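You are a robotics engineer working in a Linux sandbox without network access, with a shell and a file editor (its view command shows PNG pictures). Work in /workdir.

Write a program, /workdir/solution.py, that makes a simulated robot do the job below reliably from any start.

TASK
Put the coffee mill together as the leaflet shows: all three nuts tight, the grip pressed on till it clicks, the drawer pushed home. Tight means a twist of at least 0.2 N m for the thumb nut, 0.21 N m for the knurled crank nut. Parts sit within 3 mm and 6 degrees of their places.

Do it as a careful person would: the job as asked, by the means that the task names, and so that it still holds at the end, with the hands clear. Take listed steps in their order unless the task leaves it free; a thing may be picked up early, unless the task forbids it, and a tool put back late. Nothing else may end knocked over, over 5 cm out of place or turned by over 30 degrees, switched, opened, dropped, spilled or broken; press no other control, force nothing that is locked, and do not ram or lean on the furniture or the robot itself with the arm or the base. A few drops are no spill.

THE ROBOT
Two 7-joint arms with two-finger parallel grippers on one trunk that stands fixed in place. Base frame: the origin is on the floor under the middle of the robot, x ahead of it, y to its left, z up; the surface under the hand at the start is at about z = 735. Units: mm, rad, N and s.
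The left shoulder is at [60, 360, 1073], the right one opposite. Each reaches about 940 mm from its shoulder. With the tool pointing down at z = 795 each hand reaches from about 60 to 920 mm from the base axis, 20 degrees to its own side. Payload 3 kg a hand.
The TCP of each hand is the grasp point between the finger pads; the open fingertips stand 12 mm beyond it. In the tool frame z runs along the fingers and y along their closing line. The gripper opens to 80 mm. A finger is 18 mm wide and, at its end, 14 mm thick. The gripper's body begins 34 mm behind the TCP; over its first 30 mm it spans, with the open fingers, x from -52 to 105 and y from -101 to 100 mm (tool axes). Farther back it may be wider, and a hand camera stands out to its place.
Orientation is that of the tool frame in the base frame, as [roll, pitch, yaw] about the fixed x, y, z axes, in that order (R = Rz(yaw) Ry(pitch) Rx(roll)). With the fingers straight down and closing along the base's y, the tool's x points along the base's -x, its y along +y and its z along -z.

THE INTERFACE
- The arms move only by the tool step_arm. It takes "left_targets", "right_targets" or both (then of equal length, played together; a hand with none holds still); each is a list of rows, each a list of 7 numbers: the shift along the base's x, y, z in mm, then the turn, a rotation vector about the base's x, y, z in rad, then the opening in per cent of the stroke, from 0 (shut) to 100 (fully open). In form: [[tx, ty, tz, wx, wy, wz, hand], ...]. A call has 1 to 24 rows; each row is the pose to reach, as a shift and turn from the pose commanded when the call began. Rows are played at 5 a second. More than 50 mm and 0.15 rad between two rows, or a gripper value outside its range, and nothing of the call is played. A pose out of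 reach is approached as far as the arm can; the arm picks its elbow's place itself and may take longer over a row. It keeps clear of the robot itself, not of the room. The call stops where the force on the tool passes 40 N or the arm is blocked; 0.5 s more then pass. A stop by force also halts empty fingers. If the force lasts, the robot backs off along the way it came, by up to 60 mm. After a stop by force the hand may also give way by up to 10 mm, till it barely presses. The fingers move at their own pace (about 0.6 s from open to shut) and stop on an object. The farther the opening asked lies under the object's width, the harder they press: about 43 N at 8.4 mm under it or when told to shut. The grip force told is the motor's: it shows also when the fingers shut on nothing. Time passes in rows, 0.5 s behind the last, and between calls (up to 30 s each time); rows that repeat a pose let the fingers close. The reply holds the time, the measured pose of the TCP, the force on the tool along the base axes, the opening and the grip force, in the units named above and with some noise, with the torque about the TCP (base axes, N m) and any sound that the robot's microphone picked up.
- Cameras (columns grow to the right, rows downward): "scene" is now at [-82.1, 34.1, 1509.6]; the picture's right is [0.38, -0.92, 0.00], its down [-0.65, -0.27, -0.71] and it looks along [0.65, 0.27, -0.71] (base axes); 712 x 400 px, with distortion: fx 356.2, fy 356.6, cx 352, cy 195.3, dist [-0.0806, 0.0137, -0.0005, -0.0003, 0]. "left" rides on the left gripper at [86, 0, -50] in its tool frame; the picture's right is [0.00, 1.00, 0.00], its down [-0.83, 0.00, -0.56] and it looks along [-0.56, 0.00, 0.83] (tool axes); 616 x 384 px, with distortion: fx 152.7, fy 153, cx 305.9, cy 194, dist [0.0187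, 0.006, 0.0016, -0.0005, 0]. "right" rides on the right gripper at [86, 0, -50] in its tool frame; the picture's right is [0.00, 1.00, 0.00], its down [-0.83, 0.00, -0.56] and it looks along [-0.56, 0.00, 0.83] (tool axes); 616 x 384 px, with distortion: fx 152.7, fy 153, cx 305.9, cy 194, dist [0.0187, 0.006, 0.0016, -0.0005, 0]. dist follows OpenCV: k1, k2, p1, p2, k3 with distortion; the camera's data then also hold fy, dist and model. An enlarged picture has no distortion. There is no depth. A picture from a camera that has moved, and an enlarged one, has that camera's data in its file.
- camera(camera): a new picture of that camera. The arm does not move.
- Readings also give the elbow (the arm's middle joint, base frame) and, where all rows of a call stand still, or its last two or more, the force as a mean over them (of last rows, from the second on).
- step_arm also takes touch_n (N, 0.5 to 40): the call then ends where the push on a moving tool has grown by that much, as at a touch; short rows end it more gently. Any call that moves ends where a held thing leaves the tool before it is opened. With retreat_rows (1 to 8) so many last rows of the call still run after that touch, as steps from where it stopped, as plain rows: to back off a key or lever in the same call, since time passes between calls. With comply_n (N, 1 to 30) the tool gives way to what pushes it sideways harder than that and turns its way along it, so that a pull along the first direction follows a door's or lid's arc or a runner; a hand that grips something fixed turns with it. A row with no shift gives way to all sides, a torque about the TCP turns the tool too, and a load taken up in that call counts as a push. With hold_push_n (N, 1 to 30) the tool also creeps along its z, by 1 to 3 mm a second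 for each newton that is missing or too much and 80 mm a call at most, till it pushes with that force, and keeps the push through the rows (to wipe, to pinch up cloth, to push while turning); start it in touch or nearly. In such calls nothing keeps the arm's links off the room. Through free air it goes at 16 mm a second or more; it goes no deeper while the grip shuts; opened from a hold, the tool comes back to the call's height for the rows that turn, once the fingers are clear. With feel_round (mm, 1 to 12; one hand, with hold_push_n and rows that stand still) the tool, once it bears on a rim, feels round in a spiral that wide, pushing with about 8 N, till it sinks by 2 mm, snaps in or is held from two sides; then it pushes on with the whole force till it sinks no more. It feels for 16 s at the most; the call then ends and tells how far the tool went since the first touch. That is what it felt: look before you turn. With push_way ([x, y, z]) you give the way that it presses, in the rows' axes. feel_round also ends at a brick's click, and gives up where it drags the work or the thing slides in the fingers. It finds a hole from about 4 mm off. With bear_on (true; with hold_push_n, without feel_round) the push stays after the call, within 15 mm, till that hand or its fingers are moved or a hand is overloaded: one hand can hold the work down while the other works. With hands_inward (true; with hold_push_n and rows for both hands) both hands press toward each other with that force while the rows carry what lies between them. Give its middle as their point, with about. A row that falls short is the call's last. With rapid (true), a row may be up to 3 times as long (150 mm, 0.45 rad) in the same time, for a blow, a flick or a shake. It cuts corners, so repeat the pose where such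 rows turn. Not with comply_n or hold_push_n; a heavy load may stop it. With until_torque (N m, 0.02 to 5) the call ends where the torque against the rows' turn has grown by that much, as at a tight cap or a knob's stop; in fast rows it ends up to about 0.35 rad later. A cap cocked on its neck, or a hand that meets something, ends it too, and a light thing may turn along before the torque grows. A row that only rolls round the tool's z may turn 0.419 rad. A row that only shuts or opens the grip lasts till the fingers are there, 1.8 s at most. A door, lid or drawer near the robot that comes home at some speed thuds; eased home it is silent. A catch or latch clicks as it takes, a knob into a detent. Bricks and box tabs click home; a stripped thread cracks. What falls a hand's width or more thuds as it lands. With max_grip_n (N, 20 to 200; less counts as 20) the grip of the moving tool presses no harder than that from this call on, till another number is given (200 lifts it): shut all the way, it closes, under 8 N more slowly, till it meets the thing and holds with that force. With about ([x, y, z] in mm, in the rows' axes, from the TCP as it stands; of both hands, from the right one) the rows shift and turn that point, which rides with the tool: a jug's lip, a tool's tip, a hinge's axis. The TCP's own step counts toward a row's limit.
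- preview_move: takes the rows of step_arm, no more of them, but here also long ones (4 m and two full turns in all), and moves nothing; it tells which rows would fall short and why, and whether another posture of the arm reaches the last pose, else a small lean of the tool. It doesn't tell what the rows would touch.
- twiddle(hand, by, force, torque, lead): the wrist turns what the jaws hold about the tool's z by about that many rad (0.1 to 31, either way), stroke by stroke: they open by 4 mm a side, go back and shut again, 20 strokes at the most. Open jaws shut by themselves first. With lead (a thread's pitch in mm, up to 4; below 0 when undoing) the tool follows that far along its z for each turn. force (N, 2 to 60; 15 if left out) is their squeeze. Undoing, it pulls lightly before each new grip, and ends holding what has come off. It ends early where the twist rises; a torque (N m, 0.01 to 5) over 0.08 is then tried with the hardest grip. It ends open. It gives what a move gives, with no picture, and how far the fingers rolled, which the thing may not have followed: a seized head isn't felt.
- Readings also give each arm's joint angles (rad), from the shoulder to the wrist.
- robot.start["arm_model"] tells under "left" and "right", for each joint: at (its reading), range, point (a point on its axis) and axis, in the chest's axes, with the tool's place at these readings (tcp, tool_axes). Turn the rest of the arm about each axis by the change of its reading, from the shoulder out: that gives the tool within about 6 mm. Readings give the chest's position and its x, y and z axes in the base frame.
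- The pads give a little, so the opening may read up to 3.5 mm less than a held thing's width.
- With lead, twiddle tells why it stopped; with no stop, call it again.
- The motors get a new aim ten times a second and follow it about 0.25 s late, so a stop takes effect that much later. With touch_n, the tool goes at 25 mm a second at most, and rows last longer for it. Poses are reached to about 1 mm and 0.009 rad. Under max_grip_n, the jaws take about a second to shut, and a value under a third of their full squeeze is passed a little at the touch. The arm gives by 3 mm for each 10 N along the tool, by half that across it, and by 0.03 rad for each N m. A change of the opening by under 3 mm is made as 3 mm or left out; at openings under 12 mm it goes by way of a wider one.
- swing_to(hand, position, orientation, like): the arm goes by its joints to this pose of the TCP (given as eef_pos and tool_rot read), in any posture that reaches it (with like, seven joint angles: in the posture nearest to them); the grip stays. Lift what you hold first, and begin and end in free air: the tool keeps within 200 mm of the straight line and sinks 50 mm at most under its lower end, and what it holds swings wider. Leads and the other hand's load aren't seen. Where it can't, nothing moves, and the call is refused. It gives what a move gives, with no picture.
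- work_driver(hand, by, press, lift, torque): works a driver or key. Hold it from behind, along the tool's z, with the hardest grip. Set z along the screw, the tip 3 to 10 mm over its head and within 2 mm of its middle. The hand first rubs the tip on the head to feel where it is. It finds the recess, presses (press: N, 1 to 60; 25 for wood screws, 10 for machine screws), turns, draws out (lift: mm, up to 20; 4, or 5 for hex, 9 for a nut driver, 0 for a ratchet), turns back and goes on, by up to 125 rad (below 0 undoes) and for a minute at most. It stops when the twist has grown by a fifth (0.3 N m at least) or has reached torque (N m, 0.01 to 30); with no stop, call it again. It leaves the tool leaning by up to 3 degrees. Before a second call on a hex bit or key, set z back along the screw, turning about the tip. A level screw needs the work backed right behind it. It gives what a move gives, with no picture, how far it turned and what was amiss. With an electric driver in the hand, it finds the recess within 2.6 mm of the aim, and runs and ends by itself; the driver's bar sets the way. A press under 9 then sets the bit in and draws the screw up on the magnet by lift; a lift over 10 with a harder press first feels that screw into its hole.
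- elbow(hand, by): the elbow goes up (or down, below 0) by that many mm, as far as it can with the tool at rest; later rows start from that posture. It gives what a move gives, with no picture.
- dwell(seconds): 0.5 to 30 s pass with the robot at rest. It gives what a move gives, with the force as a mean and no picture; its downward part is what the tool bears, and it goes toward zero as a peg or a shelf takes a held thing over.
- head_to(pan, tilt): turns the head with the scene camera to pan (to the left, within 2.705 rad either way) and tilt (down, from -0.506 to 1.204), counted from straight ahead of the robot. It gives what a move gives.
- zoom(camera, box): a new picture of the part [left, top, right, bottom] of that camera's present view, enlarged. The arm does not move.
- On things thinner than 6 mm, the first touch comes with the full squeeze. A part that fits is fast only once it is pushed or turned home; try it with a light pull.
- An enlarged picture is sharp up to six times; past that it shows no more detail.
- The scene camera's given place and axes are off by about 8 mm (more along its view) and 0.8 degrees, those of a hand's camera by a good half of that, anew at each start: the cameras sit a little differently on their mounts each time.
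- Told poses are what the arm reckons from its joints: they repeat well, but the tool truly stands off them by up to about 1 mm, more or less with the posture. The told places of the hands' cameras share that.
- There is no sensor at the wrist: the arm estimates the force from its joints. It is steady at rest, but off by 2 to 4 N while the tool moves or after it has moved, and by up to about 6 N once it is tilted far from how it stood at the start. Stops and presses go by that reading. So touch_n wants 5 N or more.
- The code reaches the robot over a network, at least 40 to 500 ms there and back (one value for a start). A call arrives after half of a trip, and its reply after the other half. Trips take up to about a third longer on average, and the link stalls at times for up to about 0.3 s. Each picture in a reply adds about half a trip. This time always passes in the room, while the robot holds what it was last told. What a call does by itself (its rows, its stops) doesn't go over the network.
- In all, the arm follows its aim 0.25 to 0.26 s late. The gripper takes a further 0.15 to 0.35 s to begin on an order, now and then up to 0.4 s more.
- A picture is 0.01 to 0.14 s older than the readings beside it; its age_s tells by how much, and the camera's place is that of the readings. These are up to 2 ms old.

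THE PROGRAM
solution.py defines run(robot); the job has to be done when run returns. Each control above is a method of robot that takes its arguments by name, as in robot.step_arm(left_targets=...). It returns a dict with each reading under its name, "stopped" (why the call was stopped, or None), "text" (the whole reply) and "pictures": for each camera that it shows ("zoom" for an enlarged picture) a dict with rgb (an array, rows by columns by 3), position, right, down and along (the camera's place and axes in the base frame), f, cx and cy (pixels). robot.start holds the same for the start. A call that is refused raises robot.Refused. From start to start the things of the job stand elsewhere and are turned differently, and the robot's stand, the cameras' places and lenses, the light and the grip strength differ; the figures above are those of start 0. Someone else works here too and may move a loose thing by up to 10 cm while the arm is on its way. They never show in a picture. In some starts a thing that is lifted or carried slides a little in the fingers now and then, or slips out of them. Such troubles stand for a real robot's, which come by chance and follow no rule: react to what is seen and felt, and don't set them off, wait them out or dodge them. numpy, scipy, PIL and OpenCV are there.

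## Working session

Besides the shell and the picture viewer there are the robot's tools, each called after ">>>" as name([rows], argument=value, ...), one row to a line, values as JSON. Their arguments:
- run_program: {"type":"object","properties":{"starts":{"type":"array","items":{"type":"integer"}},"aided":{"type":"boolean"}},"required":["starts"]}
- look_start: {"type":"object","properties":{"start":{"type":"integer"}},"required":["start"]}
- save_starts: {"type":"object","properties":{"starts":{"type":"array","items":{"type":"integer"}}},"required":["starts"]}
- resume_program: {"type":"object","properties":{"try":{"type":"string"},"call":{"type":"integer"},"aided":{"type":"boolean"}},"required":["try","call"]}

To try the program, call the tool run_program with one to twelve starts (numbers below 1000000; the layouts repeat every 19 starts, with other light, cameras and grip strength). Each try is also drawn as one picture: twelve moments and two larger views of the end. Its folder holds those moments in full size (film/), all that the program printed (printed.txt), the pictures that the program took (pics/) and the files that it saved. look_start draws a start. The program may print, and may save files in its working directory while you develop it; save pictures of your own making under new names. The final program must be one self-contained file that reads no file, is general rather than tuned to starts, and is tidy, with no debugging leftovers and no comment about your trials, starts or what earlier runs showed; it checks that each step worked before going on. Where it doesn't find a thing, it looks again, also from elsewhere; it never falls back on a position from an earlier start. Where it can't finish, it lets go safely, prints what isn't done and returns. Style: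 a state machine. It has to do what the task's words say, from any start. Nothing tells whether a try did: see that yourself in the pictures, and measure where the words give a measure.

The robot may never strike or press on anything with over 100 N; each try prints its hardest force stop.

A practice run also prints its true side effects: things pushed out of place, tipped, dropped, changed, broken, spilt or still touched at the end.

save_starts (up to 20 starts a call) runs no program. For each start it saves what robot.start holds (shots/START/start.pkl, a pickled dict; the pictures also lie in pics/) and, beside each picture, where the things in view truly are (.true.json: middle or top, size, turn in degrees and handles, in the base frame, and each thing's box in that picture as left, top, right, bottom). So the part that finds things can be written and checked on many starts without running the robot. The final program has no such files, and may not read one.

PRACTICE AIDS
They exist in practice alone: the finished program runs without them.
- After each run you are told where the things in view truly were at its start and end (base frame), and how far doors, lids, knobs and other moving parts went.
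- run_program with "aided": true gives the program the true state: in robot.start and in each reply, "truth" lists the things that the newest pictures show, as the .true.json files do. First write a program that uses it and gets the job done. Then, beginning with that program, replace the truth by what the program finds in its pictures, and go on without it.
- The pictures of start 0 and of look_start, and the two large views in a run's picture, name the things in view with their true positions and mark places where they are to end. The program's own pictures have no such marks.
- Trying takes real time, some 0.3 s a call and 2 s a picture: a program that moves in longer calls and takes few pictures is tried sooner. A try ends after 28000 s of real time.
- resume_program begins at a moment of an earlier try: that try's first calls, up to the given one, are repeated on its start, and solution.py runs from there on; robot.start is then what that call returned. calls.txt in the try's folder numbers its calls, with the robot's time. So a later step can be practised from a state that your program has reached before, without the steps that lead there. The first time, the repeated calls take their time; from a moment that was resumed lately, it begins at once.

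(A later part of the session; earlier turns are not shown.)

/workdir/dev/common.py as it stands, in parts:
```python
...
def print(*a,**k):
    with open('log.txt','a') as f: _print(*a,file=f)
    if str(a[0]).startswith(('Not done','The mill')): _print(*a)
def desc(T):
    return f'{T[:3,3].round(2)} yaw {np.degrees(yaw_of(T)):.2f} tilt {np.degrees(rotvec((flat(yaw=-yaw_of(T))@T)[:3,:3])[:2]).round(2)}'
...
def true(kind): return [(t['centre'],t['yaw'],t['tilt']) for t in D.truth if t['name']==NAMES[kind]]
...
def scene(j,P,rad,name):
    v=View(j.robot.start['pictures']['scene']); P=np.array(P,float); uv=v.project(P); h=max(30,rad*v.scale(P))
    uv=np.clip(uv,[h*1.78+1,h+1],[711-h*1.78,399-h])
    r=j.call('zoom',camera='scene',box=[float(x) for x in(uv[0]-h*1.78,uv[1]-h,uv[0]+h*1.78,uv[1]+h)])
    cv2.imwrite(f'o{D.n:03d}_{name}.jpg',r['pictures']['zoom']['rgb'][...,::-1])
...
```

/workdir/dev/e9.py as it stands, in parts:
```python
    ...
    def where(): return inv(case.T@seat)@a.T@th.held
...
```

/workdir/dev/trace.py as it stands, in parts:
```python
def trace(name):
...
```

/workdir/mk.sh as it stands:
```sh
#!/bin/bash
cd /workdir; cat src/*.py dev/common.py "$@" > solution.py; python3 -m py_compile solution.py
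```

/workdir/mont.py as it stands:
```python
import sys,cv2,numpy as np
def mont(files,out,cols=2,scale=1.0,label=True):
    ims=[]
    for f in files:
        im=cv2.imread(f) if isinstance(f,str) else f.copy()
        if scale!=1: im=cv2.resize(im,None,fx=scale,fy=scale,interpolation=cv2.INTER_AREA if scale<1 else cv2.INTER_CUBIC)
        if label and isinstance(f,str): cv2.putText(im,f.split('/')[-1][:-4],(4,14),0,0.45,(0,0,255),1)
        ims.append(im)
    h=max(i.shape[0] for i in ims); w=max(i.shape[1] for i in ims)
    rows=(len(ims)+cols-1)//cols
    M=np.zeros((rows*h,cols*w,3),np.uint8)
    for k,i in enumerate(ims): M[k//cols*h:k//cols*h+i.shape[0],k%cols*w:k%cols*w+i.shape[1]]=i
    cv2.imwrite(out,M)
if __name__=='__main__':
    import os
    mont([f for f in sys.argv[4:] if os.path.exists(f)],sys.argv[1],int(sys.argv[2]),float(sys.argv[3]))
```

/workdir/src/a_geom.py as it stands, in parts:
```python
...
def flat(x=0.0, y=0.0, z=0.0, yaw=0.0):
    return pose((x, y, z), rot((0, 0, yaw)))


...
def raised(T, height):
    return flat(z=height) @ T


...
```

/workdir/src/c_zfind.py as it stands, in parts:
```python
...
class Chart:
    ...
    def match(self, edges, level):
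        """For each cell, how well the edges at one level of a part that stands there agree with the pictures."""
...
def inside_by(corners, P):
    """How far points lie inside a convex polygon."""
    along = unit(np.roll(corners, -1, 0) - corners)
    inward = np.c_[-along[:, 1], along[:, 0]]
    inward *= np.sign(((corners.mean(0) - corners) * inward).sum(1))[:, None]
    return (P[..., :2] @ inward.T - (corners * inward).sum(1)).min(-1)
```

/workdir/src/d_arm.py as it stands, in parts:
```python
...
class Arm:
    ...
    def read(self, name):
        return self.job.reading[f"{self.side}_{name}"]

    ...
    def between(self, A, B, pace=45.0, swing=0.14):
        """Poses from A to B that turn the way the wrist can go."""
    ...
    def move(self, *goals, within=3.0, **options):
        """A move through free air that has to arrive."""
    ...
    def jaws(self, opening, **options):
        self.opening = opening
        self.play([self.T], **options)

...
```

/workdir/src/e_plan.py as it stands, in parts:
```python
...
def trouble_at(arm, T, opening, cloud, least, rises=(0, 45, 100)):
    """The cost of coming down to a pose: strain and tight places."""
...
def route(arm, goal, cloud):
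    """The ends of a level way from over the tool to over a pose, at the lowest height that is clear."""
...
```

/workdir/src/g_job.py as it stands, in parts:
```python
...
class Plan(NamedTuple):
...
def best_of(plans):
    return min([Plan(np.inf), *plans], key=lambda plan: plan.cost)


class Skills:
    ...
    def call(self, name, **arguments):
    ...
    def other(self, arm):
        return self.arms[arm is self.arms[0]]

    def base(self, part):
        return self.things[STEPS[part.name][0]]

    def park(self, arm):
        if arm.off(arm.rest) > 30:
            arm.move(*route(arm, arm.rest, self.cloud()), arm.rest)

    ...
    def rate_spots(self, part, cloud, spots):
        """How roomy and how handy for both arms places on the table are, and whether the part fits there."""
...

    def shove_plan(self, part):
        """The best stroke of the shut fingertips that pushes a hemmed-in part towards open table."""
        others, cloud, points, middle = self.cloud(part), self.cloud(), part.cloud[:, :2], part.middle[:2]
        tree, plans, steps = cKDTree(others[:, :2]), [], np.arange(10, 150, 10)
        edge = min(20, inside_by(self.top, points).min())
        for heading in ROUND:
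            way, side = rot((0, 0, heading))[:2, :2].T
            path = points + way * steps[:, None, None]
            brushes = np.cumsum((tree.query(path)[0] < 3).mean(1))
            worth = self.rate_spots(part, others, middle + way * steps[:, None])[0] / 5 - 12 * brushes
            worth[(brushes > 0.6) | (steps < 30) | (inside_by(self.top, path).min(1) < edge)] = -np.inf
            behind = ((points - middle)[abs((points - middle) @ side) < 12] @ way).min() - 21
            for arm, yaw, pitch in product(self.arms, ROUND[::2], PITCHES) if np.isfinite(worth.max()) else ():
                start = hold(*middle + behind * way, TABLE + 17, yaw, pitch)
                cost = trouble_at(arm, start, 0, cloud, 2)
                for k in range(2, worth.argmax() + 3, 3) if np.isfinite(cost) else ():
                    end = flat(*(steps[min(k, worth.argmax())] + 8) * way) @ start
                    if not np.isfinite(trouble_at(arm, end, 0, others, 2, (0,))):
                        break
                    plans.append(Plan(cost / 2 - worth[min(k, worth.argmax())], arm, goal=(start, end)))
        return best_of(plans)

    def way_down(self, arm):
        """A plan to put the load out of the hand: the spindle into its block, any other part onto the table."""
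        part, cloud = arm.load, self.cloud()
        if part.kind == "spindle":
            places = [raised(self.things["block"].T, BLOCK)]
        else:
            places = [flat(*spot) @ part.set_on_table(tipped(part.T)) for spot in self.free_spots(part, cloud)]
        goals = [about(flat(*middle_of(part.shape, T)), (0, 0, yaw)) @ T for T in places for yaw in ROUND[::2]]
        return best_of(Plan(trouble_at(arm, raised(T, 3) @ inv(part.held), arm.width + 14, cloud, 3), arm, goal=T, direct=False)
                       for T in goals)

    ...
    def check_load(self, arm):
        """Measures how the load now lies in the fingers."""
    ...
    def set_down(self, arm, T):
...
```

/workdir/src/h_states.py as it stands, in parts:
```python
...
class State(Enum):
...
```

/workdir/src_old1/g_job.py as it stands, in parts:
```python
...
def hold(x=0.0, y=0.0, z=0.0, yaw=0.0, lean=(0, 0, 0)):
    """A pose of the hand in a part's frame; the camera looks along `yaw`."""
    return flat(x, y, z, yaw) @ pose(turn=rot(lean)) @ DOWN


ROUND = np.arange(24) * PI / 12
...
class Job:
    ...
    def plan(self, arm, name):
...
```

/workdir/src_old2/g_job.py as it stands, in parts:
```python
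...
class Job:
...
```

View /tmp/m.png

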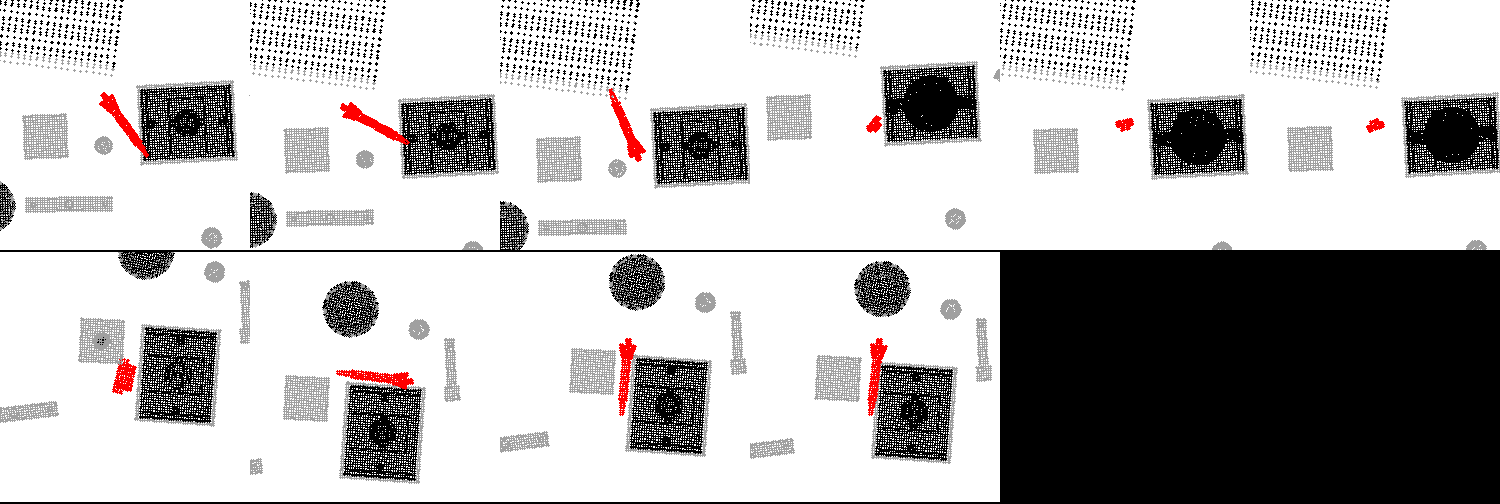

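```bash
cd /workdir && python3 - <<'EOF'
def sub(f,a,b,n=1):
    s=open(f).read(); assert s.count(a)==n,(f,a,s.count(a)); open(f,'w').write(s.replace(a,b))
g='src/g_job.py'
s=open(g).read()
a=s.index('    def shove_plan'); b=s.index('    def way_down')
s=s[:a]+'''    def shove_plan(self, part):
        """The best stroke of the shut fingertips that pushes a hemmed-in part towards open table."""
        others, cloud, points, middle = self.cloud(part), self.cloud(), part.cloud[:, :2], part.middle[:2]
        tree, plans, steps = cKDTree(others[:, :2]), [], np.arange(0, 130, 10)
        for heading in ROUND:
            way, side = rot((0, 0, heading))[:2, :2].T
            path = points + way * steps[:, None, None]
            edge, brushes = inside_by(self.top, path).min(1), np.cumsum((tree.query(path)[0] < 3).mean(1))
            worth = self.rate_spots(part, others, middle + way * steps[:, None])[0]
            gain = np.where((edge >= min(20, edge[0])) & (brushes < 0.6), (worth - worth[0]) / 5 - 6 * brushes, 0)
            behind = ((points - middle)[abs((points - middle) @ side) < 12] @ way).min() - 21
            for arm, yaw, pitch in product(self.arms, ROUND[::2], PITCHES) if gain.max() > 0 else ():
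                start = hold(*middle + behind * way, TABLE + 17, yaw, pitch)
                cost = trouble_at(arm, start, 0, cloud, 2)
                for k in range(3, len(steps), 3) if np.isfinite(cost) else ():
                    end = flat(*(steps[k] + 10) * way) @ start
                    if gain[k] <= 0 or not np.isfinite(trouble_at(arm, end, 0, others, 2, (0,))):
                        break
                    plans.append(Plan(cost / 2 - gain[k], arm, goal=(start, end)))
        return best_of(plans)

'''+s[b:]
open(g,'w').write(s)
EOF
cat > dev/drop.py <<'EOF'
# practice only: drops each part once on purpose on its way to the seat; parts after the hopper are only set down again
DROP=dict(done=set(),rng=None)
Job.MOST_SETBACKS=40; Job.MOST_STATES=400
_fit=Job.on_fit
def on_fit(j):
    part,arm=j.part,j.plan.arm
    if DROP['rng'] is None: DROP['rng']=np.random.default_rng(int(j.things['case'].T[0,3]*1000)%100000)
    rng=DROP['rng']
    if part.name not in DROP['done']:
        DROP['done'].add(part.name)
        j.park(j.other(arm))
        goal=raised(j.base(part).T@j.plan.goal@flat(y=-108*(part.kind=='drawer'))@inv(part.held),part.handling.rise+1)
        A,B=route(arm,goal,j.cloud()); arm.move(A); P=arm.between(A,B)
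        far=np.linalg.norm((A-B)[:2,3]); s=rng.uniform(0,max(0.05,1-170/far)); k=int(s*len(P))
        rows=arm.rows(P+P[-1:]*3,arm.T)
        for r in rows[max(0,k-1):]: r[6]=float(min(100,(arm.width+3)/.8))
        j.call('step_arm',**{arm.side+'_targets':rows[:24]}); arm.jaws(0)
        print('>>> DROPPED',part.name,f'at {s:.2f} of {far:.0f}',desc(A))
        j.call('camera',camera='scene'); print('   LIES',true(part.kind))
        j.check_load(arm)
    if part.kind in('ring','spindle','hopper'): return _fit(j)
    j.set_down(arm,j.way_down(arm).goal); part.done=True; j.unfinished=None
    print('>>> RECOVERED',part.name)
    return State.CHOOSE
Job.on_fit=on_fit
_ch=Job.on_choose
def on_choose(j):
    r=_ch(j)
    if r is State.FETCH: print('   goal',desc(j.plan.goal),'from',desc(j.part.T))
    return r
Job.on_choose=on_choose
_se=Job.on_search
def skip(j,part,why):
    print('>>> GAVE UP',part.name,why); part.done=True; j.unfinished=None
    j.call('camera',camera='scene'); print('   LIES',true(part.kind))
    if true(part.kind): scene(j,true(part.kind)[0][0],90,'gaveup_'+part.name)
    j.missing.clear(); part.T=flat(0,0,0)
def on_search(j):
    th=j.missing[0]; DROP[th.name]=DROP.get(th.name,0)+1
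    if DROP[th.name]>7 and th.name!='case': skip(j,th,'loop'); return State.CHOOSE
    r=_se(j)
    if r is State.FINISH and th.name!='case': skip(j,th,'not found'); return State.CHOOSE
    return r
Job.on_search=on_search
EOF
./mk.sh dev/trace.py dev/drop.py && echo ok
```

```text
ok
```

>>> run_program(starts=[7,12], aided=true)

```text
start 7: the program ran to its end; ended at 3763 s after 1088 calls; force stops 3, the hardest at 49 N; side effects: cmill bridge was dropped, not set down; cmill spindle was dropped, not set down; cmill hopper was dropped, not set down; cmill nut1 was dropped, not set down; cmill nut2 was dropped, not set down; cmill ring was dropped, not set down; picture: runs/039_start7/film.png
truly, at the start (base frame, mm): coffee mill case middle [626.0, 369.0, 808.0], turned 5.0 degrees; ring burr middle [582.0, 848.0, 748.0], turned -116.0 degrees; burr spindle middle [675.0, 582.0, 804.0], turned -123.0 degrees; brass mill hopper middle [539.0, 672.0, 757.0], turned 14.0 degrees; bearing bridge middle [430.0, 696.0, 740.0], turned 113.0 degrees; mill crank middle [443.0, 137.0, 748.0], turned 84.0 degrees; wooden mill drawer middle [794.0, 136.0, 754.0], turned -54.0 degrees; thumb nut middle [786.0, 331.0, 742.0], turned 143.0 degrees; thumb nut middle [510.0, 230.0, 742.0], turned -20.0 degrees; knurled crank nut middle [536.0, 104.0, 745.0], turned -125.0 degrees; crank grip middle [553.0, 45.0, 752.0], turned -4.0 degrees; table up button middle [345.0, -10.0, 692.0], slid to -0.0 (shut 0.0, open 2.0); table down button middle [345.0, -53.0, 692.0], slid to -0.0 (shut 0.0, open 2.0)
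truly, at the end (base frame, mm): coffee mill case middle [625.0, 369.0, 808.0], turned 4.0 degrees; ring burr middle [625.0, 369.0, 814.0], turned -176.0 degrees; burr spindle middle [550.0, 497.0, 744.0], turned -144.0 degrees; brass mill hopper middle [625.0, 368.0, 837.0], turned -144.0 degrees; bearing bridge middle [571.0, -107.0, 740.0], turned 90.0 degrees; mill crank middle [476.0, 194.0, 748.0], turned 103.0 degrees; wooden mill drawer middle [494.0, 149.0, 766.0], turned 60.0 degrees; thumb nut middle [646.0, -2.0, 742.0], turned -111.0 degrees; thumb nut middle [616.0, 88.0, 742.0], turned 82.0 degrees; knurled crank nut middle [478.0, 104.0, 745.0], turned -124.0 degrees; crank grip middle [528.0, 60.0, 752.0], turned -4.0 degrees
truly, parts that move: table up button slides from 0 (shut) to 2 (open) mm: -0 at the start, -0 to -0 on the way, -0 at the end; table down button slides from 0 (shut) to 2 (open) mm: -0 at the start, -0 to -0 on the way, -0 at the end; sit-stand table top slides from 0 (shut) to 400 (open) mm: -0 at the start, -0 to -0 on the way, -0 at the end
The mill is put together.

start 12: the program ran to its end; ended at 2068 s after 746 calls; force stops 0; side effects: cmill ring was dropped, not set down; cmill nut1 was dropped, not set down; cmill hopper was dropped, not set down; cmill bridge was dropped, not set down; cmill spindle was dropped, not set down; cmill nut2 was dropped, not set down; picture: runs/039_start12/film.png
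truly, at the start (base frame, mm): coffee mill case middle [642.0, 372.0, 808.0], turned -39.0 degrees; ring burr middle [466.0, 427.0, 748.0], turned 26.0 degrees; burr spindle middle [565.0, 532.0, 804.0], turned -90.0 degrees; brass mill hopper middle [683.0, 698.0, 757.0], turned 73.0 degrees; bearing bridge middle [493.0, 704.0, 740.0], turned 134.0 degrees; mill crank middle [503.0, 116.0, 748.0], turned 149.0 degrees; wooden mill drawer middle [721.0, 132.0, 754.0], turned 106.0 degrees; thumb nut middle [500.0, 9.0, 742.0], turned 15.0 degrees; thumb nut middle [483.0, -81.0, 742.0], turned 148.0 degrees; knurled crank nut middle [565.0, 207.0, 745.0], turned -123.0 degrees; crank grip middle [593.0, 86.0, 752.0], turned -61.0 degrees; spindle block middle [565.0, 532.0, 742.0], turned -90.0 degrees; table up button middle [395.0, -60.0, 692.0], slid to -0.0 (shut 0.0, open 2.0); table down button middle [395.0, -103.0, 692.0], slid to -0.0 (shut 0.0, open 2.0)
truly, at the end (base frame, mm): coffee mill case middle [642.0, 372.0, 808.0], turned -39.0 degrees; ring burr middle [642.0, 372.0, 814.0], turned -40.0 degrees; burr spindle middle [611.0, 470.0, 796.0], turned -105.0 degrees; brass mill hopper middle [643.0, 371.0, 837.0], turned -28.0 degrees; bearing bridge middle [591.0, -128.0, 740.0], turned 90.0 degrees; mill crank middle [507.0, 114.0, 748.0], turned 153.0 degrees; wooden mill drawer middle [721.0, 138.0, 754.0], turned 101.0 degrees; thumb nut middle [494.0, 144.0, 742.0], turned 28.0 degrees; thumb nut middle [698.0, 90.0, 748.0], turned 86.0 degrees; knurled crank nut middle [520.0, 131.0, 745.0], turned -136.0 degrees; crank grip middle [594.0, 58.0, 752.0], turned -64.0 degrees
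truly, parts that move: table up button slides from 0 (shut) to 2 (open) mm: -0 at the start, -0 to -0 on the way, -0 at the end; table down button slides from 0 (shut) to 2 (open) mm: -0 at the start, -0 to -0 on the way, -0 at the end; sit-stand table top slides from 0 (shut) to 400 (open) mm: -0 at the start, -0 to -0 on the way, -0 at the end
Not done: drawer
```

```bash
cd /workdir; cat > log2.sh <<'EOF'
#!/bin/bash
for d in "$@"; do echo "== $d"; grep "DROPPED\|LIES\|RECOVERED\|GAVE\|SPOTTED\|>>> PLAN\|on_shove\|^[a-z]*: \|force" $d/log.txt | grep -v TOUCH | sed -e 's/ \+/ /g' -e 's/tilt \[ \?-\?0\. \+-\?0\. \?\]//' | cut -c1-${W:-120} | uniq | head -${N:-70}; done
EOF
chmod +x log2.sh; N=110 W=110 ./log2.sh runs/039_start7
```

```text
== runs/039_start7
>>> PLAN ring 4.3 left True [ 0. 0. 21.] yaw -45.00 
>>> DROPPED ring at 0.19 of 483 [581.9 849.1 929.5] yaw 13.94 tilt [-10.43 179.29]
 LIES [([597.0, 721.0, 748.0], -135.0, 0)]
fit: the ring has left the fingers
 SPOTTED True [717.55 184.63 753.77] yaw 138.16 tilt [ 78.16 -28.09] [729.34 191. 755.4 ]
>>> on_shove ring t 118.7 w None call 52
 SPOTTED False [625.68 92.89 753.77] yaw 138.16 tilt [ 78.16 -28.09] [637.46 99.26 755.4 ]
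 SPOTTED True [717.56 183.78 753.65] yaw 158.23 tilt [ 62.92 -52.87] [729.34 190.09 755.49]
>>> on_shove ring t 255.9 w None call 74
 SPOTTED False [605.24 119.05 753.65] yaw 158.23 tilt [ 62.92 -52.87] [617.02 125.37 755.49]
 SPOTTED True [717.77 183.09 753.63] yaw 158.04 tilt [ 63.05 -52.53] [729.55 189.42 755.5 ]
>>> on_shove ring t 403.3 w None call 98
 SPOTTED False [625.81 91.46 753.63] yaw 158.04 tilt [ 63.05 -52.53] [637.59 97.79 755.5 ]
 SPOTTED True [717.33 183.77 753.6 ] yaw 158.80 tilt [ 62.41 -53.27] [729.1 190.11 755.47]
>>> on_shove ring t 543.6 w None call 120
 SPOTTED False [605.22 118.4 753.6 ] yaw 158.80 tilt [ 62.41 -53.27] [616.99 124.74 755.47]
 SPOTTED True [718.21 182.95 753.63] yaw 157.98 tilt [ 63.22 -52.35] [729.97 189.3 755.49]
>>> on_shove ring t 692.0 w None call 144
 SPOTTED False [626.34 91.56 753.63] yaw 157.98 tilt [ 63.22 -52.35] [638.11 97.91 755.49]
 SPOTTED True [597.06 721.78 734.21] yaw 46.30 tilt [-0.02 -0. ] [597.06 721.79 747.71]
>>> PLAN ring 4.8 left True [ 0. 0. 21.] yaw -30.00 
 ! 292 step_arm ['stopped in row 1 (left hand): the force on the tool passed its limit at 40 N (the readings a
>>> PLAN spindle 0.0 left True [ 0. 0. 90.] yaw -60.00 
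>>> DROPPED spindle at 0.10 of 219 [675.4 582.8 951.43] yaw 9.77 tilt [ -15.15 -178.96]
 LIES [([638.0, 485.0, 749.0], -17.0, 89)]
fit: the spindle has left the fingers
 SPOTTED False [624.77 368.49 861.25] yaw 4.61 tilt [-0.35 -0.05] [624.7 368.82 916.34]
search: the left arm did not arrive (it fell short)
 SPOTTED False [624.77 368.49 861.25] yaw 4.61 tilt [-0.35 -0.05] [624.7 368.82 916.34]
search: the left arm did not arrive (it fell short)
 SPOTTED False [624.77 368.49 861.25] yaw 4.61 tilt [-0.35 -0.05] [624.7 368.82 916.34]
search: the left arm did not arrive (it fell short)
 SPOTTED False [624.77 368.49 861.25] yaw 4.61 tilt [-0.35 -0.05] [624.7 368.82 916.34]
search: the left arm did not arrive (it fell short)
 SPOTTED False [624.77 368.49 861.25] yaw 4.61 tilt [-0.35 -0.05] [624.7 368.82 916.34]
search: the left arm did not arrive (it fell short)
 SPOTTED False [624.77 368.49 861.25] yaw 4.61 tilt [-0.35 -0.05] [624.7 368.82 916.34]
search: the left arm did not arrive (it fell short)
 SPOTTED False [624.77 368.49 861.25] yaw 4.61 tilt [-0.35 -0.05] [624.7 368.82 916.34]
search: the left arm did not arrive (it fell short)
>>> GAVE UP spindle loop
 LIES [([638.0, 485.0, 749.0], -17.0, 89)]
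>>> PLAN hopper 1.3 left True [ 0. 42.6 44.5] yaw -5.17 tilt [-20.88 27.43]
>>> DROPPED hopper at 0.02 of 314 [538. 714.1 965.17] yaw 69.82 tilt [ -88.62 -115.39]
 LIES [([506.0, 600.0, 769.0], -103.0, 66)]
fit: the hopper has left the fingers
 SPOTTED False [625.04 368.88 921.25] yaw 4.73 tilt [-0.05 0.19] [625.11 368.91 943.75]
 SPOTTED True [526.15 604.02 759.74] yaw -170.41 tilt [-0.15 65.45] [505.98 600.56 769.09]
>>> PLAN hopper 1.3 left True [-11.03 41.15 44.5 ] yaw -159.83 tilt [20.88 27.43]
>>> PLAN bridge 1.9 left True [ 0. 0. 15.] yaw 180.00 
fetch: the bridge is not where it was
 SPOTTED True [491.09 753.8 734.42] yaw 122.16 tilt [-0.01 -0.01] [491.09 753.79 739.62]
>>> PLAN bridge 1.9 left True [ 0. 0. 15.] yaw 180.00 
>>> DROPPED bridge at 0.58 of 408 [490.6 754.9 937.57] yaw 57.56 tilt [-152.35 -95.66]
 LIES [([573.0, 515.0, 750.0], 161.0, 8)]
fit: the bridge has left the fingers
 SPOTTED False [625.66 368.81 922.42] yaw -174.79 tilt [-0.12 -0.39] [625.7 368.8 927.62]
 SPOTTED True [573.73 516.67 734.53] yaw 161.85 tilt [-0.01 0. ] [573.72 516.67 739.73]
>>> PLAN bridge 5.7 left False [37. 0. 15.] yaw 180.00 
>>> on_shove bridge t 2642.2 w None call 703
 SPOTTED True [490.38 502.74 734.41] yaw 139.82 tilt [-0. -0.01] [490.38 502.74 739.61]
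>>> PLAN bridge 1.9 left True [ 0. 0. 15.] yaw 180.00 
 ! 722 step_arm ['stopped in row 1 (left hand): the force on the tool passed its limit at 49 N (the readings a
fetch: the left arm did not arrive (stopped in row 1 (left hand): the force on the tool passed its limit at 49
>>> PLAN bridge 1.8 left True [ 0. 0. 15.] yaw 180.00 
 ! 729 step_arm ['stopped in row 1 (left hand): the force on the tool passed its limit at 43 N (the readings a
fetch: the left arm did not arrive (stopped in row 1 (left hand): the force on the tool passed its limit at 43
>>> PLAN bridge 1.8 left True [ 0. 0. 15.] yaw 180.00 
>>> RECOVERED bridge
>>> PLAN thumb1 1.9 left True [ 0. 0. 16.] yaw -165.00 
>>> DROPPED thumb1 at 0.03 of 224 [787.1 332.4 909.5] yaw -121.40 tilt [ 66.49 167. ]
 LIES [([759.0, 333.0, 742.0], 159.0, 0), ([510.0, 230.0, 742.0], -20.0, 0)]
fit: the thumb has left the fingers
 SPOTTED True [759.67 333.1 734.74] yaw -0.01 tilt [-0.01 -0.01] [759.67 333.1 742.24]
>>> PLAN thumb1 3.6 left True [ 0. 0. 16.] yaw 180.00 
>>> RECOVERED thumb1
>>> PLAN thumb2 1.5 left True [ 0. 0. 16.] yaw -75.00 
>>> DROPPED thumb2 at 0.00 of 226 [510.4 230.2 909.5] yaw -31.67 tilt [ 66.49 167. ]
 LIES [([646.0, -2.0, 742.0], -111.0, 0), ([564.0, 274.0, 742.0], -9.0, 0)]
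fit: the thumb has left the fingers
 SPOTTED True [565.18 273.93 734.65] yaw -0.02  [565.18 273.93 742.15]
>>> PLAN thumb2 10.1 left False [ 0. 0. 16.] yaw -90.00 tilt [ 0. 45.84]
>>> PLAN thumb2 1.5 left True [ 0. 0. 16.] yaw -150.00 
>>> RECOVERED thumb2
>>> on_shove crank t 2943.3 w None call 846
 SPOTTED True [487.46 125.88 734.66] yaw 104.13 tilt [-0.01 0.01] [477.78 164.33 748.15]
>>> on_shove crank t 3014.2 w None call 859
 SPOTTED True [486.09 155.21 734.66] yaw 103.70 tilt [0.03 0. ] [476.7 193.73 748.16]
>>> on_shove crank t 3090.8 w None call 874
shove: the crank is out of reach
 SPOTTED True [485.66 155.33 734.6 ] yaw 103.71 tilt [0.04 0. ] [476.27 193.85 748.1 ]
>>> on_shove crank t 3129.5 w None call 882
shove: the crank is out of reach
 SPOTTED True [485.76 155.38 734.6 ] yaw 103.60 tilt [0.03 0. ] [476.45 193.92 748.1 ]
>>> on_shove crank t 3167.9 w None call 890
shove: the crank is out of reach
 SPOTTED True [485.64 155.22 734.73] yaw 103.69 tilt [ 0.04 -0. ] [476.27 193.74 748.24]
>>> on_shove crank t 3207.2 w None call 898
shove: the crank is out of reach
 SPOTTED True [485.51 155.41 734.64] yaw 103.64 tilt [0.03 0.01] [476.16 193.94 748.14]
>>> on_shove crank t 3246.7 w None call 906
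shove: the crank is out of reach
 SPOTTED True [485.94 155.04 734.66] yaw 103.69 tilt [0.03 0. ] [476.56 193.56 748.16]
>>> on_shove crank t 3285.9 w None call 914
shove: the crank is out of reach
>>> GAVE UP crank loop
 LIES [([476.0, 194.0, 748.0], 104.0, 0)]
>>> on_shove knurled t 3285.9 w None call 916
 SPOTTED True [479.06 103.76 734.58] yaw -0.02  [479.06 103.76 744.58]
>>> on_shove knurled t 3369.9 w None call 931
```

```bash
cd /workdir && N=62 W=105 ./log2.sh runs/039_start12; grep -n "! 292 \|! 722 \|! 729 " -B3 -A2 runs/039_start7/log.txt | cut -c1-190
```

```text
== runs/039_start12
>>> PLAN ring 4.3 left True [ 0. 0. 21.] yaw -45.00 
>>> DROPPED ring at 0.07 of 184 [465.7 426.3 929.5] yaw -95.66 tilt [ 112.04 -140.69]
 LIES [([483.0, 420.0, 748.0], 20.0, 0)]
fit: the ring has left the fingers
 SPOTTED False [641.3 372.45 909.35] yaw -38.77 tilt [ 0.18 -0.09] [641.25 372.43 922.85]
 SPOTTED True [483.02 420.03 734.69] yaw 19.65 tilt [ 0. -0.04] [483.01 420.02 748.19]
>>> PLAN ring 4.3 left True [ 0. 0. 21.] yaw -45.00 
>>> PLAN spindle 0.0 left True [ 0. 0. 90.] yaw -15.00 
>>> DROPPED spindle at 0.00 of 176 [ 565.3 530.5 1012.27] yaw 164.21 tilt [179.91 -0. ]
 LIES [([611.0, 470.0, 796.0], -104.0, 19)]
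fit: the spindle has left the fingers
 SPOTTED False [642.37 371.47 922.33] yaw -39.27 tilt [0.05 0.23] [642.51 371.28 977.43]
search: the spindle is not to be found
>>> GAVE UP spindle not found
 LIES [([611.0, 470.0, 796.0], -104.0, 19)]
>>> PLAN hopper 1.7 left True [-36.89 21.3 44.5 ] yaw 54.83 tilt [-20.88 27.43]
fetch: the left arm did not arrive (it fell short)
>>> PLAN hopper 1.7 left True [-36.89 21.3 44.5 ] yaw 54.83 tilt [-20.88 27.43]
>>> DROPPED hopper at 0.25 of 308 [645.4 718.9 966.08] yaw 130.17 tilt [ -88.4 -115.4]
 LIES [([620.0, 647.0, 757.0], 39.0, 0)]
fit: the hopper has left the fingers
 SPOTTED True [620.36 646.36 735.46] yaw -0.02 tilt [-0.06 -0.05] [620.34 646.39 757.96]
>>> PLAN hopper 1.3 left True [-21.3 36.89 44.5 ] yaw 24.83 tilt [-20.88 27.43]
>>> PLAN bridge 1.9 left True [ 0. 0. 15.] yaw 180.00 
>>> DROPPED bridge at 0.05 of 364 [492.7 704.2 937.98] yaw 94.66 tilt [-169.17 -60.5 ]
 LIES [([524.0, 632.0, 740.0], 134.0, 0)]
fit: the bridge has left the fingers
 SPOTTED False [642.83 371.89 923.02] yaw 140.05 tilt [-0.1 -0.1] [642.83 371.88 928.22]
 SPOTTED True [524.58 632.19 734.58] yaw 134.14 tilt [-0.02 0.01] [524.58 632.19 739.78]
>>> PLAN bridge 1.8 left True [ 0. 0. 15.] yaw 180.00 
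>>> RECOVERED bridge
>>> PLAN thumb1 1.5 left True [ 0. 0. 16.] yaw -90.00 
>>> DROPPED thumb1 at 0.27 of 413 [500.3 8.3 909.5] yaw 90.47 tilt [-179.91 -0. ]
 LIES [([495.0, 136.0, 748.0], 41.0, 147), ([483.0, -81.0, 742.0], 148.0, 0)]
fit: the thumb has left the fingers
 SPOTTED False [596.67 409.82 894.28] yaw 49.55 tilt [ 0.24 -0.3 ] [596.66 409.77 901.78]
 SPOTTED True [668.61 131.47 748.04] yaw 106.61 tilt [ 0.01 92.35] [666.46 138.65 747.73]
>>> on_shove thumb1 t 948.9 w None call 356
shove: the thumb is out of reach
 SPOTTED True [482.8 -81.91 734.69] yaw -0.00 tilt [-0.01 -0.01] [482.8 -81.91 742.19]
>>> PLAN thumb1 2.8 left True [ 0. 0. 16.] yaw -105.00 
>>> RECOVERED thumb1
>>> PLAN thumb2 1.4 left True [ 0. 0. 16.] yaw -75.00 
fetch: the thumb is not where it was
 SPOTTED True [680.29 -23.33 734.72] yaw -0.00 tilt [-0.01 -0.01] [680.29 -23.33 742.22]
>>> PLAN thumb2 2.8 left True [ 0. 0. 16.] yaw -60.00 
>>> DROPPED thumb2 at 0.35 of 357 [679.9 -23.4 909.5] yaw -82.93 tilt [ 35.9 -176.26]
 LIES [([495.0, 136.0, 748.0], 41.0, 147), ([698.0, 90.0, 748.0], 86.0, 90)]
fit: the thumb has left the fingers
 SPOTTED False [688.75 333.92 893.27] yaw 5.21 tilt [ 0.04 -0.1 ] [688.74 333.91 900.77]
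 SPOTTED True [691.69 89.53 747.63] yaw -4.39 tilt [-0. 89.86] [699.17 88.96 747.65]
>>> on_shove thumb2 t 1182.8 w None call 466
shove: the thumb is out of reach
 SPOTTED True [494.96 134.14 734.56] yaw 0.03  [494.96 134.14 742.06]
>>> on_shove thumb2 t 1228.9 w None call 480
shove: the thumb is out of reach
 SPOTTED True [494.56 134.73 734.54] yaw 0.00  [494.56 134.73 742.04]
>>> on_shove thumb2 t 1261.1 w None call 490
shove: the thumb is out of reach
 SPOTTED True [494.49 134.51 734.56] yaw -0.00  [494.49 134.51 742.06]
>>> on_shove thumb2 t 1292.9 w None call 500
shove: the thumb is out of reach
4527-   [291] fit ring [625.73 369.65 807.39] yaw 4.62 tilt [0.13 0.08] share 0.93 | moved [-0.   -0.    0.01] yaw 0.00 tilt [-0.02 -0.02]
4528-   [291] fit ring [625.8  369.61 807.37] yaw 4.88 tilt [0.08 0.04] share 0.93 | moved [ 0.06 -0.05 -0.  ] yaw 0.26 tilt [-0.07 -0.06]
4529-   [291] seen [0.53 0.4  6.79] yaw -0.12 tilt [0.12 0.06]
4530:   ! 292 step_arm ['stopped in row 1 (left hand): the force on the tool passed its limit at 40 N (the readings are from after the stop); the commanded pose is now the measured one']
4531->>> on_check ring t 1305.8 w 49.7 call 293
4532-   [294] fit x [625.03 369.25 734.18] yaw 4.66 tilt [0.01 0.08] share 0.87 | moved [-0.16  0.02  0.1 ] yaw -0.07 tilt [-0.02  0.04]
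--
7223-   goal [  0.    0.  126.7] yaw 180.00 tilt [0. 0.] from [490.38 502.74 734.41] yaw 139.82 tilt [-0.   -0.01]
7224->>> on_fetch bridge t 2699.6 w 79.9 call 717
7225-   [720] fit bridge [490.29 502.38 734.59] yaw 139.43 tilt [0. 0.] share 0.93 | moved [-0.17  0.34  0.19] yaw -0.38 tilt [0.   0.01]
7226:   ! 722 step_arm ['stopped in row 1 (left hand): the force on the tool passed its limit at 49 N (the readings are from after the stop); the commanded pose is now the measured one']
7227-fetch: the left arm did not arrive (stopped in row 1 (left hand): the force on the tool passed its limit at 49 N (the readings are from after the stop); the commanded pose is now the me
7228->>> on_recover bridge t 2711.4 w 36.4 call 722
--
7230-   goal [  0.    0.  126.7] yaw 180.00 tilt [0. 0.] from [490.29 502.38 734.59] yaw 139.43 tilt [0. 0.]
7231->>> on_fetch bridge t 2716.8 w 46.4 call 724
7232-   [727] fit bridge [490.16 502.85 734.61] yaw 139.39 tilt [ 0.   -0.01] share 0.94 | moved [ 0.4  -0.28  0.02] yaw -0.04 tilt [ 0.   -0.01]
7233:   ! 729 step_arm ['stopped in row 1 (left hand): the force on the tool passed its limit at 43 N (the readings are from after the stop); the commanded pose is now the measured one']
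7234-fetch: the left arm did not arrive (stopped in row 1 (left hand): the force on the tool passed its limit at 43 N (the readings are from after the stop); the commanded pose is now the me
7235->>> on_recover bridge t 2727.5 w 36.4 call 729
```

```bash
cd /workdir && python3 - <<'EOF'
import re
for d in ('039_start7','039_start12'):
    L=open(f'runs/{d}/log.txt').read().split('\n'); best={}
    for l in L:
        m=re.match(r'\s+\[(\d+)\] recognise (\w+) ([\d.-]+) ([\d.-]+) (\[.*?\]) lean (\d+) (\[.*?\])',l)
        if m:
            k=int(m[1]); 
            if k not in best or float(m[3])>best[k][0]: best[k]=(float(m[3]),m[2],m[5],m[6],m[7])
            last=k
        if 'SPOTTED True' in l: print(d,last,best[last][:4],re.sub(' +',' ',best[last][4]))
EOF
sed -n '4500,4528p' runs/039_start7/log.txt | grep -v TOUCH | cut -c1-130 | tail -8; grep -c "down" runs/039_start7/log.txt
```

```text
039_start7 52 (0.58, 'ring', '[-0.32 -0.   -0.01]', '83') [717.37 184.94 753.77]
039_start7 74 (0.56, 'ring', '[-0.31 -0.01 -0.01]', '82') [717.97 183.02 753.59]
039_start7 98 (0.56, 'ring', '[-0.3  -0.01 -0.01]', '82') [717.14 184.32 753.63]
039_start7 120 (0.55, 'ring', '[-0.3  -0.01 -0.01]', '82') [717.33 183.77 753.6 ]
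039_start7 144 (0.54, 'ring', '[-0.3  -0.01 -0.01]', '82') [717.44 184.38 753.62]
039_start7 227 (0.75, 'ring', '[-1.19 -0.02  0.05]', '0') [597.06 721.78 734.21]
039_start7 628 (0.85, 'hopper', '[-0.18  0.08  0.46]', '65') [526.15 604.03 759.76]
039_start7 665 (0.87, 'bridge', '[-0.78 -0.17 -0.18]', '0') [491.09 753.8 734.42]
039_start7 700 (0.59, 'bridge', '[-0.79 -0.22 -0.18]', '0') [573.73 516.67 734.53]
039_start7 717 (0.8, 'bridge', '[-0.54 -0.22 -0.21]', '0') [490.38 502.74 734.41]
039_start7 772 (0.69, 'thumb', '[-0.39  0.05  0.85]', '0') [759.67 333.1 734.74]
039_start7 813 (0.59, 'thumb', '[-0.68  0.04  0.95]', '0') [565.18 273.93 734.65]
039_start7 859 (0.67, 'crank', '[-0.08 -0.22 -0.24]', '0') [487.46 125.87 734.65]
039_start7 874 (0.72, 'crank', '[-0.13 -0.22 -0.24]', '0') [486.09 155.21 734.66]
039_start7 882 (0.73, 'crank', '[-0.12 -0.22 -0.24]', '0') [485.66 155.33 734.6 ]
039_start7 890 (0.71, 'crank', '[-0.13 -0.22 -0.24]', '0') [485.76 155.38 734.6 ]
039_start7 898 (0.71, 'crank', '[-0.12 -0.22 -0.24]', '0') [485.64 155.22 734.73]
039_start7 906 (0.71, 'crank', '[-0.12 -0.22 -0.24]', '0') [485.51 155.41 734.64]
039_start7 914 (0.71, 'crank', '[-0.13 -0.22 -0.25]', '0') [485.94 155.04 734.66]
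039_start7 931 (0.57, 'knurled', '[-1.05 -0.23 -0.25]', '0') [479.06 103.76 734.58]
039_start7 939 (0.59, 'knurled', '[-1.08 -0.22 -0.25]', '0') [479.25 103.84 734.59]
039_start7 947 (0.56, 'knurled', '[-1.07 -0.21 -0.26]', '0') [479.04 103.98 734.58]
039_start7 955 (0.6, 'knurled', '[-1.05 -0.22 -0.26]', '0') [479. 104.08 734.6 ]
039_start7 963 (0.57, 'knurled', '[-1.09 -0.22 -0.26]', '0') [479.13 103.91 734.57]
039_start7 971 (0.6, 'knurled', '[-1.08 -0.22 -0.26]', '0') [479.19 104.23 734.59]
039_start7 979 (0.58, 'knurled', '[-1.09 -0.22 -0.25]', '0') [479.14 103.97 734.59]
039_start7 993 (0.54, 'grip', '[-0.37  0.23  0.32]', '0') [528.56 59.24 734.6 ]
039_start7 1001 (0.54, 'grip', '[-0.36  0.23  0.31]', '0') [528.85 59.12 734.6 ]
039_start7 1009 (0.52, 'grip', '[-0.37  0.24  0.31]', '0') [528.69 58.88 734.56]
039_start7 1017 (0.5, 'grip', '[-0.37  0.24  0.32]', '0') [528.73 59.21 734.54]
039_start7 1025 (0.52, 'grip', '[-0.36  0.23  0.31]', '0') [528.8 59.2 734.58]
039_start7 1033 (0.5, 'grip', '[-0.38  0.23  0.32]', '0') [528.74 58.96 734.49]
039_start7 1041 (0.52, 'grip', '[-0.37  0.23  0.31]', '0') [528.65 59.27 734.6 ]
039_start7 1067 (0.71, 'drawer', '[-0.14  0.04  0.01]', '0') [742.24 131.33 734.68]
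039_start12 68 (0.71, 'ring', '[-1.18 -0.04  0.06]', '0') [483.02 420.03 734.69]
039_start12 203 (0.91, 'hopper', '[-0.05  0.   -0.03]', '0') [620.36 646.36 735.46]
039_start12 260 (0.88, 'bridge', '[-0.68 -0.17 -0.09]', '0') [524.58 632.19 734.58]
039_start12 356 (0.51, 'thumb', '[-0.26  0.11  0.19]', '92') [668.61 131.47 748.04]
039_start12 364 (0.67, 'thumb', '[-0.48  0.09  0.96]', '0') [482.8 -81.91 734.69]
039_start12 396 (0.72, 'thumb', '[-0.99  0.15  1.19]', '0') [680.29 -23.33 734.72]
039_start12 466 (0.63, 'thumb', '[-0.7   0.18  1.12]', '90') [691.69 89.53 747.63]
039_start12 480 (0.47, 'thumb', '[-0.88  0.2   1.19]', '0') [494.96 134.14 734.56]
039_start12 490 (0.46, 'thumb', '[-0.8   0.2   1.17]', '0') [494.56 134.73 734.54]
039_start12 500 (0.46, 'thumb', '[-0.79  0.2   1.16]', '0') [494.49 134.51 734.56]
039_start12 510 (0.45, 'thumb', '[-0.82  0.19  1.15]', '0') [494.52 134.6 734.57]
039_start12 520 (0.46, 'thumb', '[-0.79  0.19  1.16]', '0') [494.44 134.75 734.6 ]
039_start12 534 (0.5, 'crank', '[-0.41 -0.12 -0.07]', '0') [551.61 111.57 734.55]
039_start12 542 (0.5, 'crank', '[-0.41 -0.12 -0.07]', '0') [551.46 111.38 734.57]
039_start12 550 (0.51, 'crank', '[-0.41 -0.12 -0.07]', '0') [551.31 111.78 734.56]
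039_start12 558 (0.51, 'crank', '[-0.41 -0.12 -0.07]', '0') [551.29 111.66 734.59]
039_start12 566 (0.49, 'crank', '[-0.4  -0.12 -0.07]', '0') [551.34 111.58 734.52]
039_start12 575 (0.51, 'crank', '[-0.41 -0.12 -0.07]', '0') [551.48 111.44 734.59]
039_start12 583 (0.51, 'crank', '[-0.4  -0.12 -0.07]', '0') [551.23 111.58 734.6 ]
039_start12 601 (0.54, 'knurled', '[-0.99 -0.13 -0.09]', '0') [519.34 130.76 734.53]
039_start12 609 (0.53, 'knurled', '[-1.02 -0.13 -0.08]', '0') [519.38 131.22 734.55]
039_start12 617 (0.5, 'knurled', '[-1.01 -0.14 -0.08]', '0') [519.87 130.59 734.55]
039_start12 625 (0.51, 'knurled', '[-0.99 -0.13 -0.09]', '0') [519.62 131.08 734.53]
039_start12 633 (0.54, 'knurled', '[-0.99 -0.13 -0.09]', '0') [519.33 131.16 734.51]
039_start12 641 (0.53, 'knurled', '[-0.99 -0.13 -0.09]', '0') [519.6 131.29 734.48]
039_start12 649 (0.53, 'knurled', '[-1.   -0.13 -0.09]', '0') [519.58 130.93 734.51]
039_start12 666 (0.68, 'grip', '[-0.26  0.12  0.33]', '0') [593.46 57.59 734.48]
039_start12 674 (0.68, 'grip', '[-0.26  0.13  0.34]', '0') [593.57 57.55 734.44]
039_start12 682 (0.68, 'grip', '[-0.26  0.13  0.33]', '0') [593.54 57.69 734.44]
039_start12 690 (0.69, 'grip', '[-0.25  0.13  0.34]', '0') [593.49 57.53 734.42]
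039_start12 698 (0.7, 'grip', '[-0.25  0.13  0.34]', '0') [593.55 57.5 734.44]
039_start12 706 (0.67, 'grip', '[-0.25  0.13  0.33]', '0') [593.74 57.69 734.42]
039_start12 714 (0.68, 'grip', '[-0.25  0.13  0.34]', '0') [593.71 57.62 734.44]
   [285] fit ring [624.08 369.57 806.5 ] yaw 4.84 tilt [4.78 7.94] share 0.94 | moved [ 1.88 -1.15  0.1 ] yaw 0.80 tilt [-2.23 -3.
   [285] seen [-1.79  0.59  5.82] yaw -0.04 tilt [4.76 7.92]
   [287] fit ring [623.89 369.38 814.31] yaw 4.97 tilt [4.82 7.89] share 0.82 | moved [ 0.   -0.    0.01] yaw 0.01 tilt [-0.01 -0.
   [287] fit ring [623.98 369.34 814.27] yaw 5.19 tilt [4.83 7.83] share 0.83 | moved [ 0.09 -0.05 -0.01] yaw 0.23 tilt [-0.04 -0.
   [288] fit x [625.19 369.24 734.08] yaw 4.74 tilt [0.03 0.03] share 0.84 | moved [-0.68  0.14 -0.1 ] yaw -0.15 tilt [0.01 0.01]
   [290] down 0 [0.53 0.4  6.79] yaw -0.12 tilt [0.12 0.06]
   [291] fit ring [625.73 369.65 807.39] yaw 4.62 tilt [0.13 0.08] share 0.93 | moved [-0.   -0.    0.01] yaw 0.00 tilt [-0.02 -0.
   [291] fit ring [625.8  369.61 807.37] yaw 4.88 tilt [0.08 0.04] share 0.93 | moved [ 0.06 -0.05 -0.  ] yaw 0.26 tilt [-0.07 -0.
23
```

```bash
cd /workdir && ls runs/039_start7/pics | sed -n '1,3p'; ls runs/039_start7/pics | grep -i "^0*52_\|^0*51_" ; ls runs/039_start12/*gaveup* ; python3 mont.py /tmp/m.png 3 0.62 $(ls runs/039_start7/o052_*.jpg runs/039_start12/o356_*.jpg runs/039_start12/o480_*.jpg | head -3) $(ls runs/039_start12/*gaveup*sp* runs/039_start7/*gaveup*sp* runs/039_start12/*gaveup*crank*); grep -n "on_fit ring" -A400 runs/039_start7/log.txt | grep "down\|seen" | cut -c1-90 | head -30
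```

```text
000_left.json
000_left.png
000_right.json
052_zoom.json
052_zoom.png
runs/039_start12/o176_gaveup_spindle.jpg
runs/039_start12/o522_gaveup_thumb2.jpg
runs/039_start12/o585_gaveup_crank.jpg
runs/039_start12/o651_gaveup_knurled.jpg
runs/039_start12/o716_gaveup_grip.jpg
4475-   [244] down 0 [ 0.72 -0.32 12.59] yaw 0.08 tilt [-0.1  -0.03]
4477-   [246] down 1 [ 0.46 -0.8  11.29] yaw 0.37 tilt [-0.06  0.27]
4479-   [248] down 1 [-0.35 -0.36 11.29] yaw 0.26 tilt [0.11 0.11]
4481-   [250] down 2 [-0.2   0.84 13.09] yaw -0.72 tilt [ 0.1  -0.28]
4483-   [252] down 3 [ 0.66 -1.05  9.99] yaw 0.26 tilt [-0.12  0.51]
4485-   [254] down 1 [-0.58 -0.86 11.89] yaw 0.26 tilt [-0.24 -0.42]
4487-   [256] down 2 [ 0.58 -0.77  9.79] yaw -0.20 tilt [0.04 0.21]
4489-   [258] down 3 [ 0.79 -1.21  9.89] yaw -0.32 tilt [0.25 0.09]
4491-   [260] down 4 [-1.25 -0.58 11.69] yaw 0.77 tilt [-0.44 -0.17]
4493-   [262] down 5 [ 0.43 -0.13  9.89] yaw -0.72 tilt [0.38 0.22]
4495-   [264] down 6 [ 0.25 -1.18  9.79] yaw 0.08 tilt [-0.36 -0.02]
4497-   [266] down 7 [ 0.59 -0.62  9.59] yaw 0.77 tilt [-0.1  -0.03]
4499-   [268] down 8 [ 0.54 -1.05  9.49] yaw -0.72 tilt [-0.2   0.02]
4501-   [270] down 9 [-0.93 -1.05 11.49] yaw -0.26 tilt [ 0.26 -0.11]
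4503-   [272] down 10 [ 0.61 -0.42  9.29] yaw 1.06 tilt [-0.1  -0.03]
4505-   [274] down 11 [ 0.7  -0.18  9.19] yaw -0.95 tilt [0.01 0.03]
4507-   [276] down 1 [ 0.57 -1.68  9.79] yaw 0.60 tilt [0.27 0.02]
4509-   [278] down 2 [-0.61 -1.37 11.09] yaw -0.83 tilt [-0.   -0.23]
4511-   [280] down 3 [ 1.26 -1.81  9.19] yaw 0.14 tilt [-0.16  0.33]
4513-   [282] down 4 [-0.63 -2.36 10.99] yaw 0.26 tilt [ 0.06 -0.13]
4514-   [284] down 5 [ 1.46 -1.25  4.79] yaw -0.83 tilt [ 0.01 -0.1 ]
4521-   [285] seen [-1.79  0.59  5.82] yaw -0.04 tilt [4.76 7.92]
4526-   [290] down 0 [0.53 0.4  6.79] yaw -0.12 tilt [0.12 0.06]
4529-   [291] seen [0.53 0.4  6.79] yaw -0.12 tilt [0.12 0.06]
```

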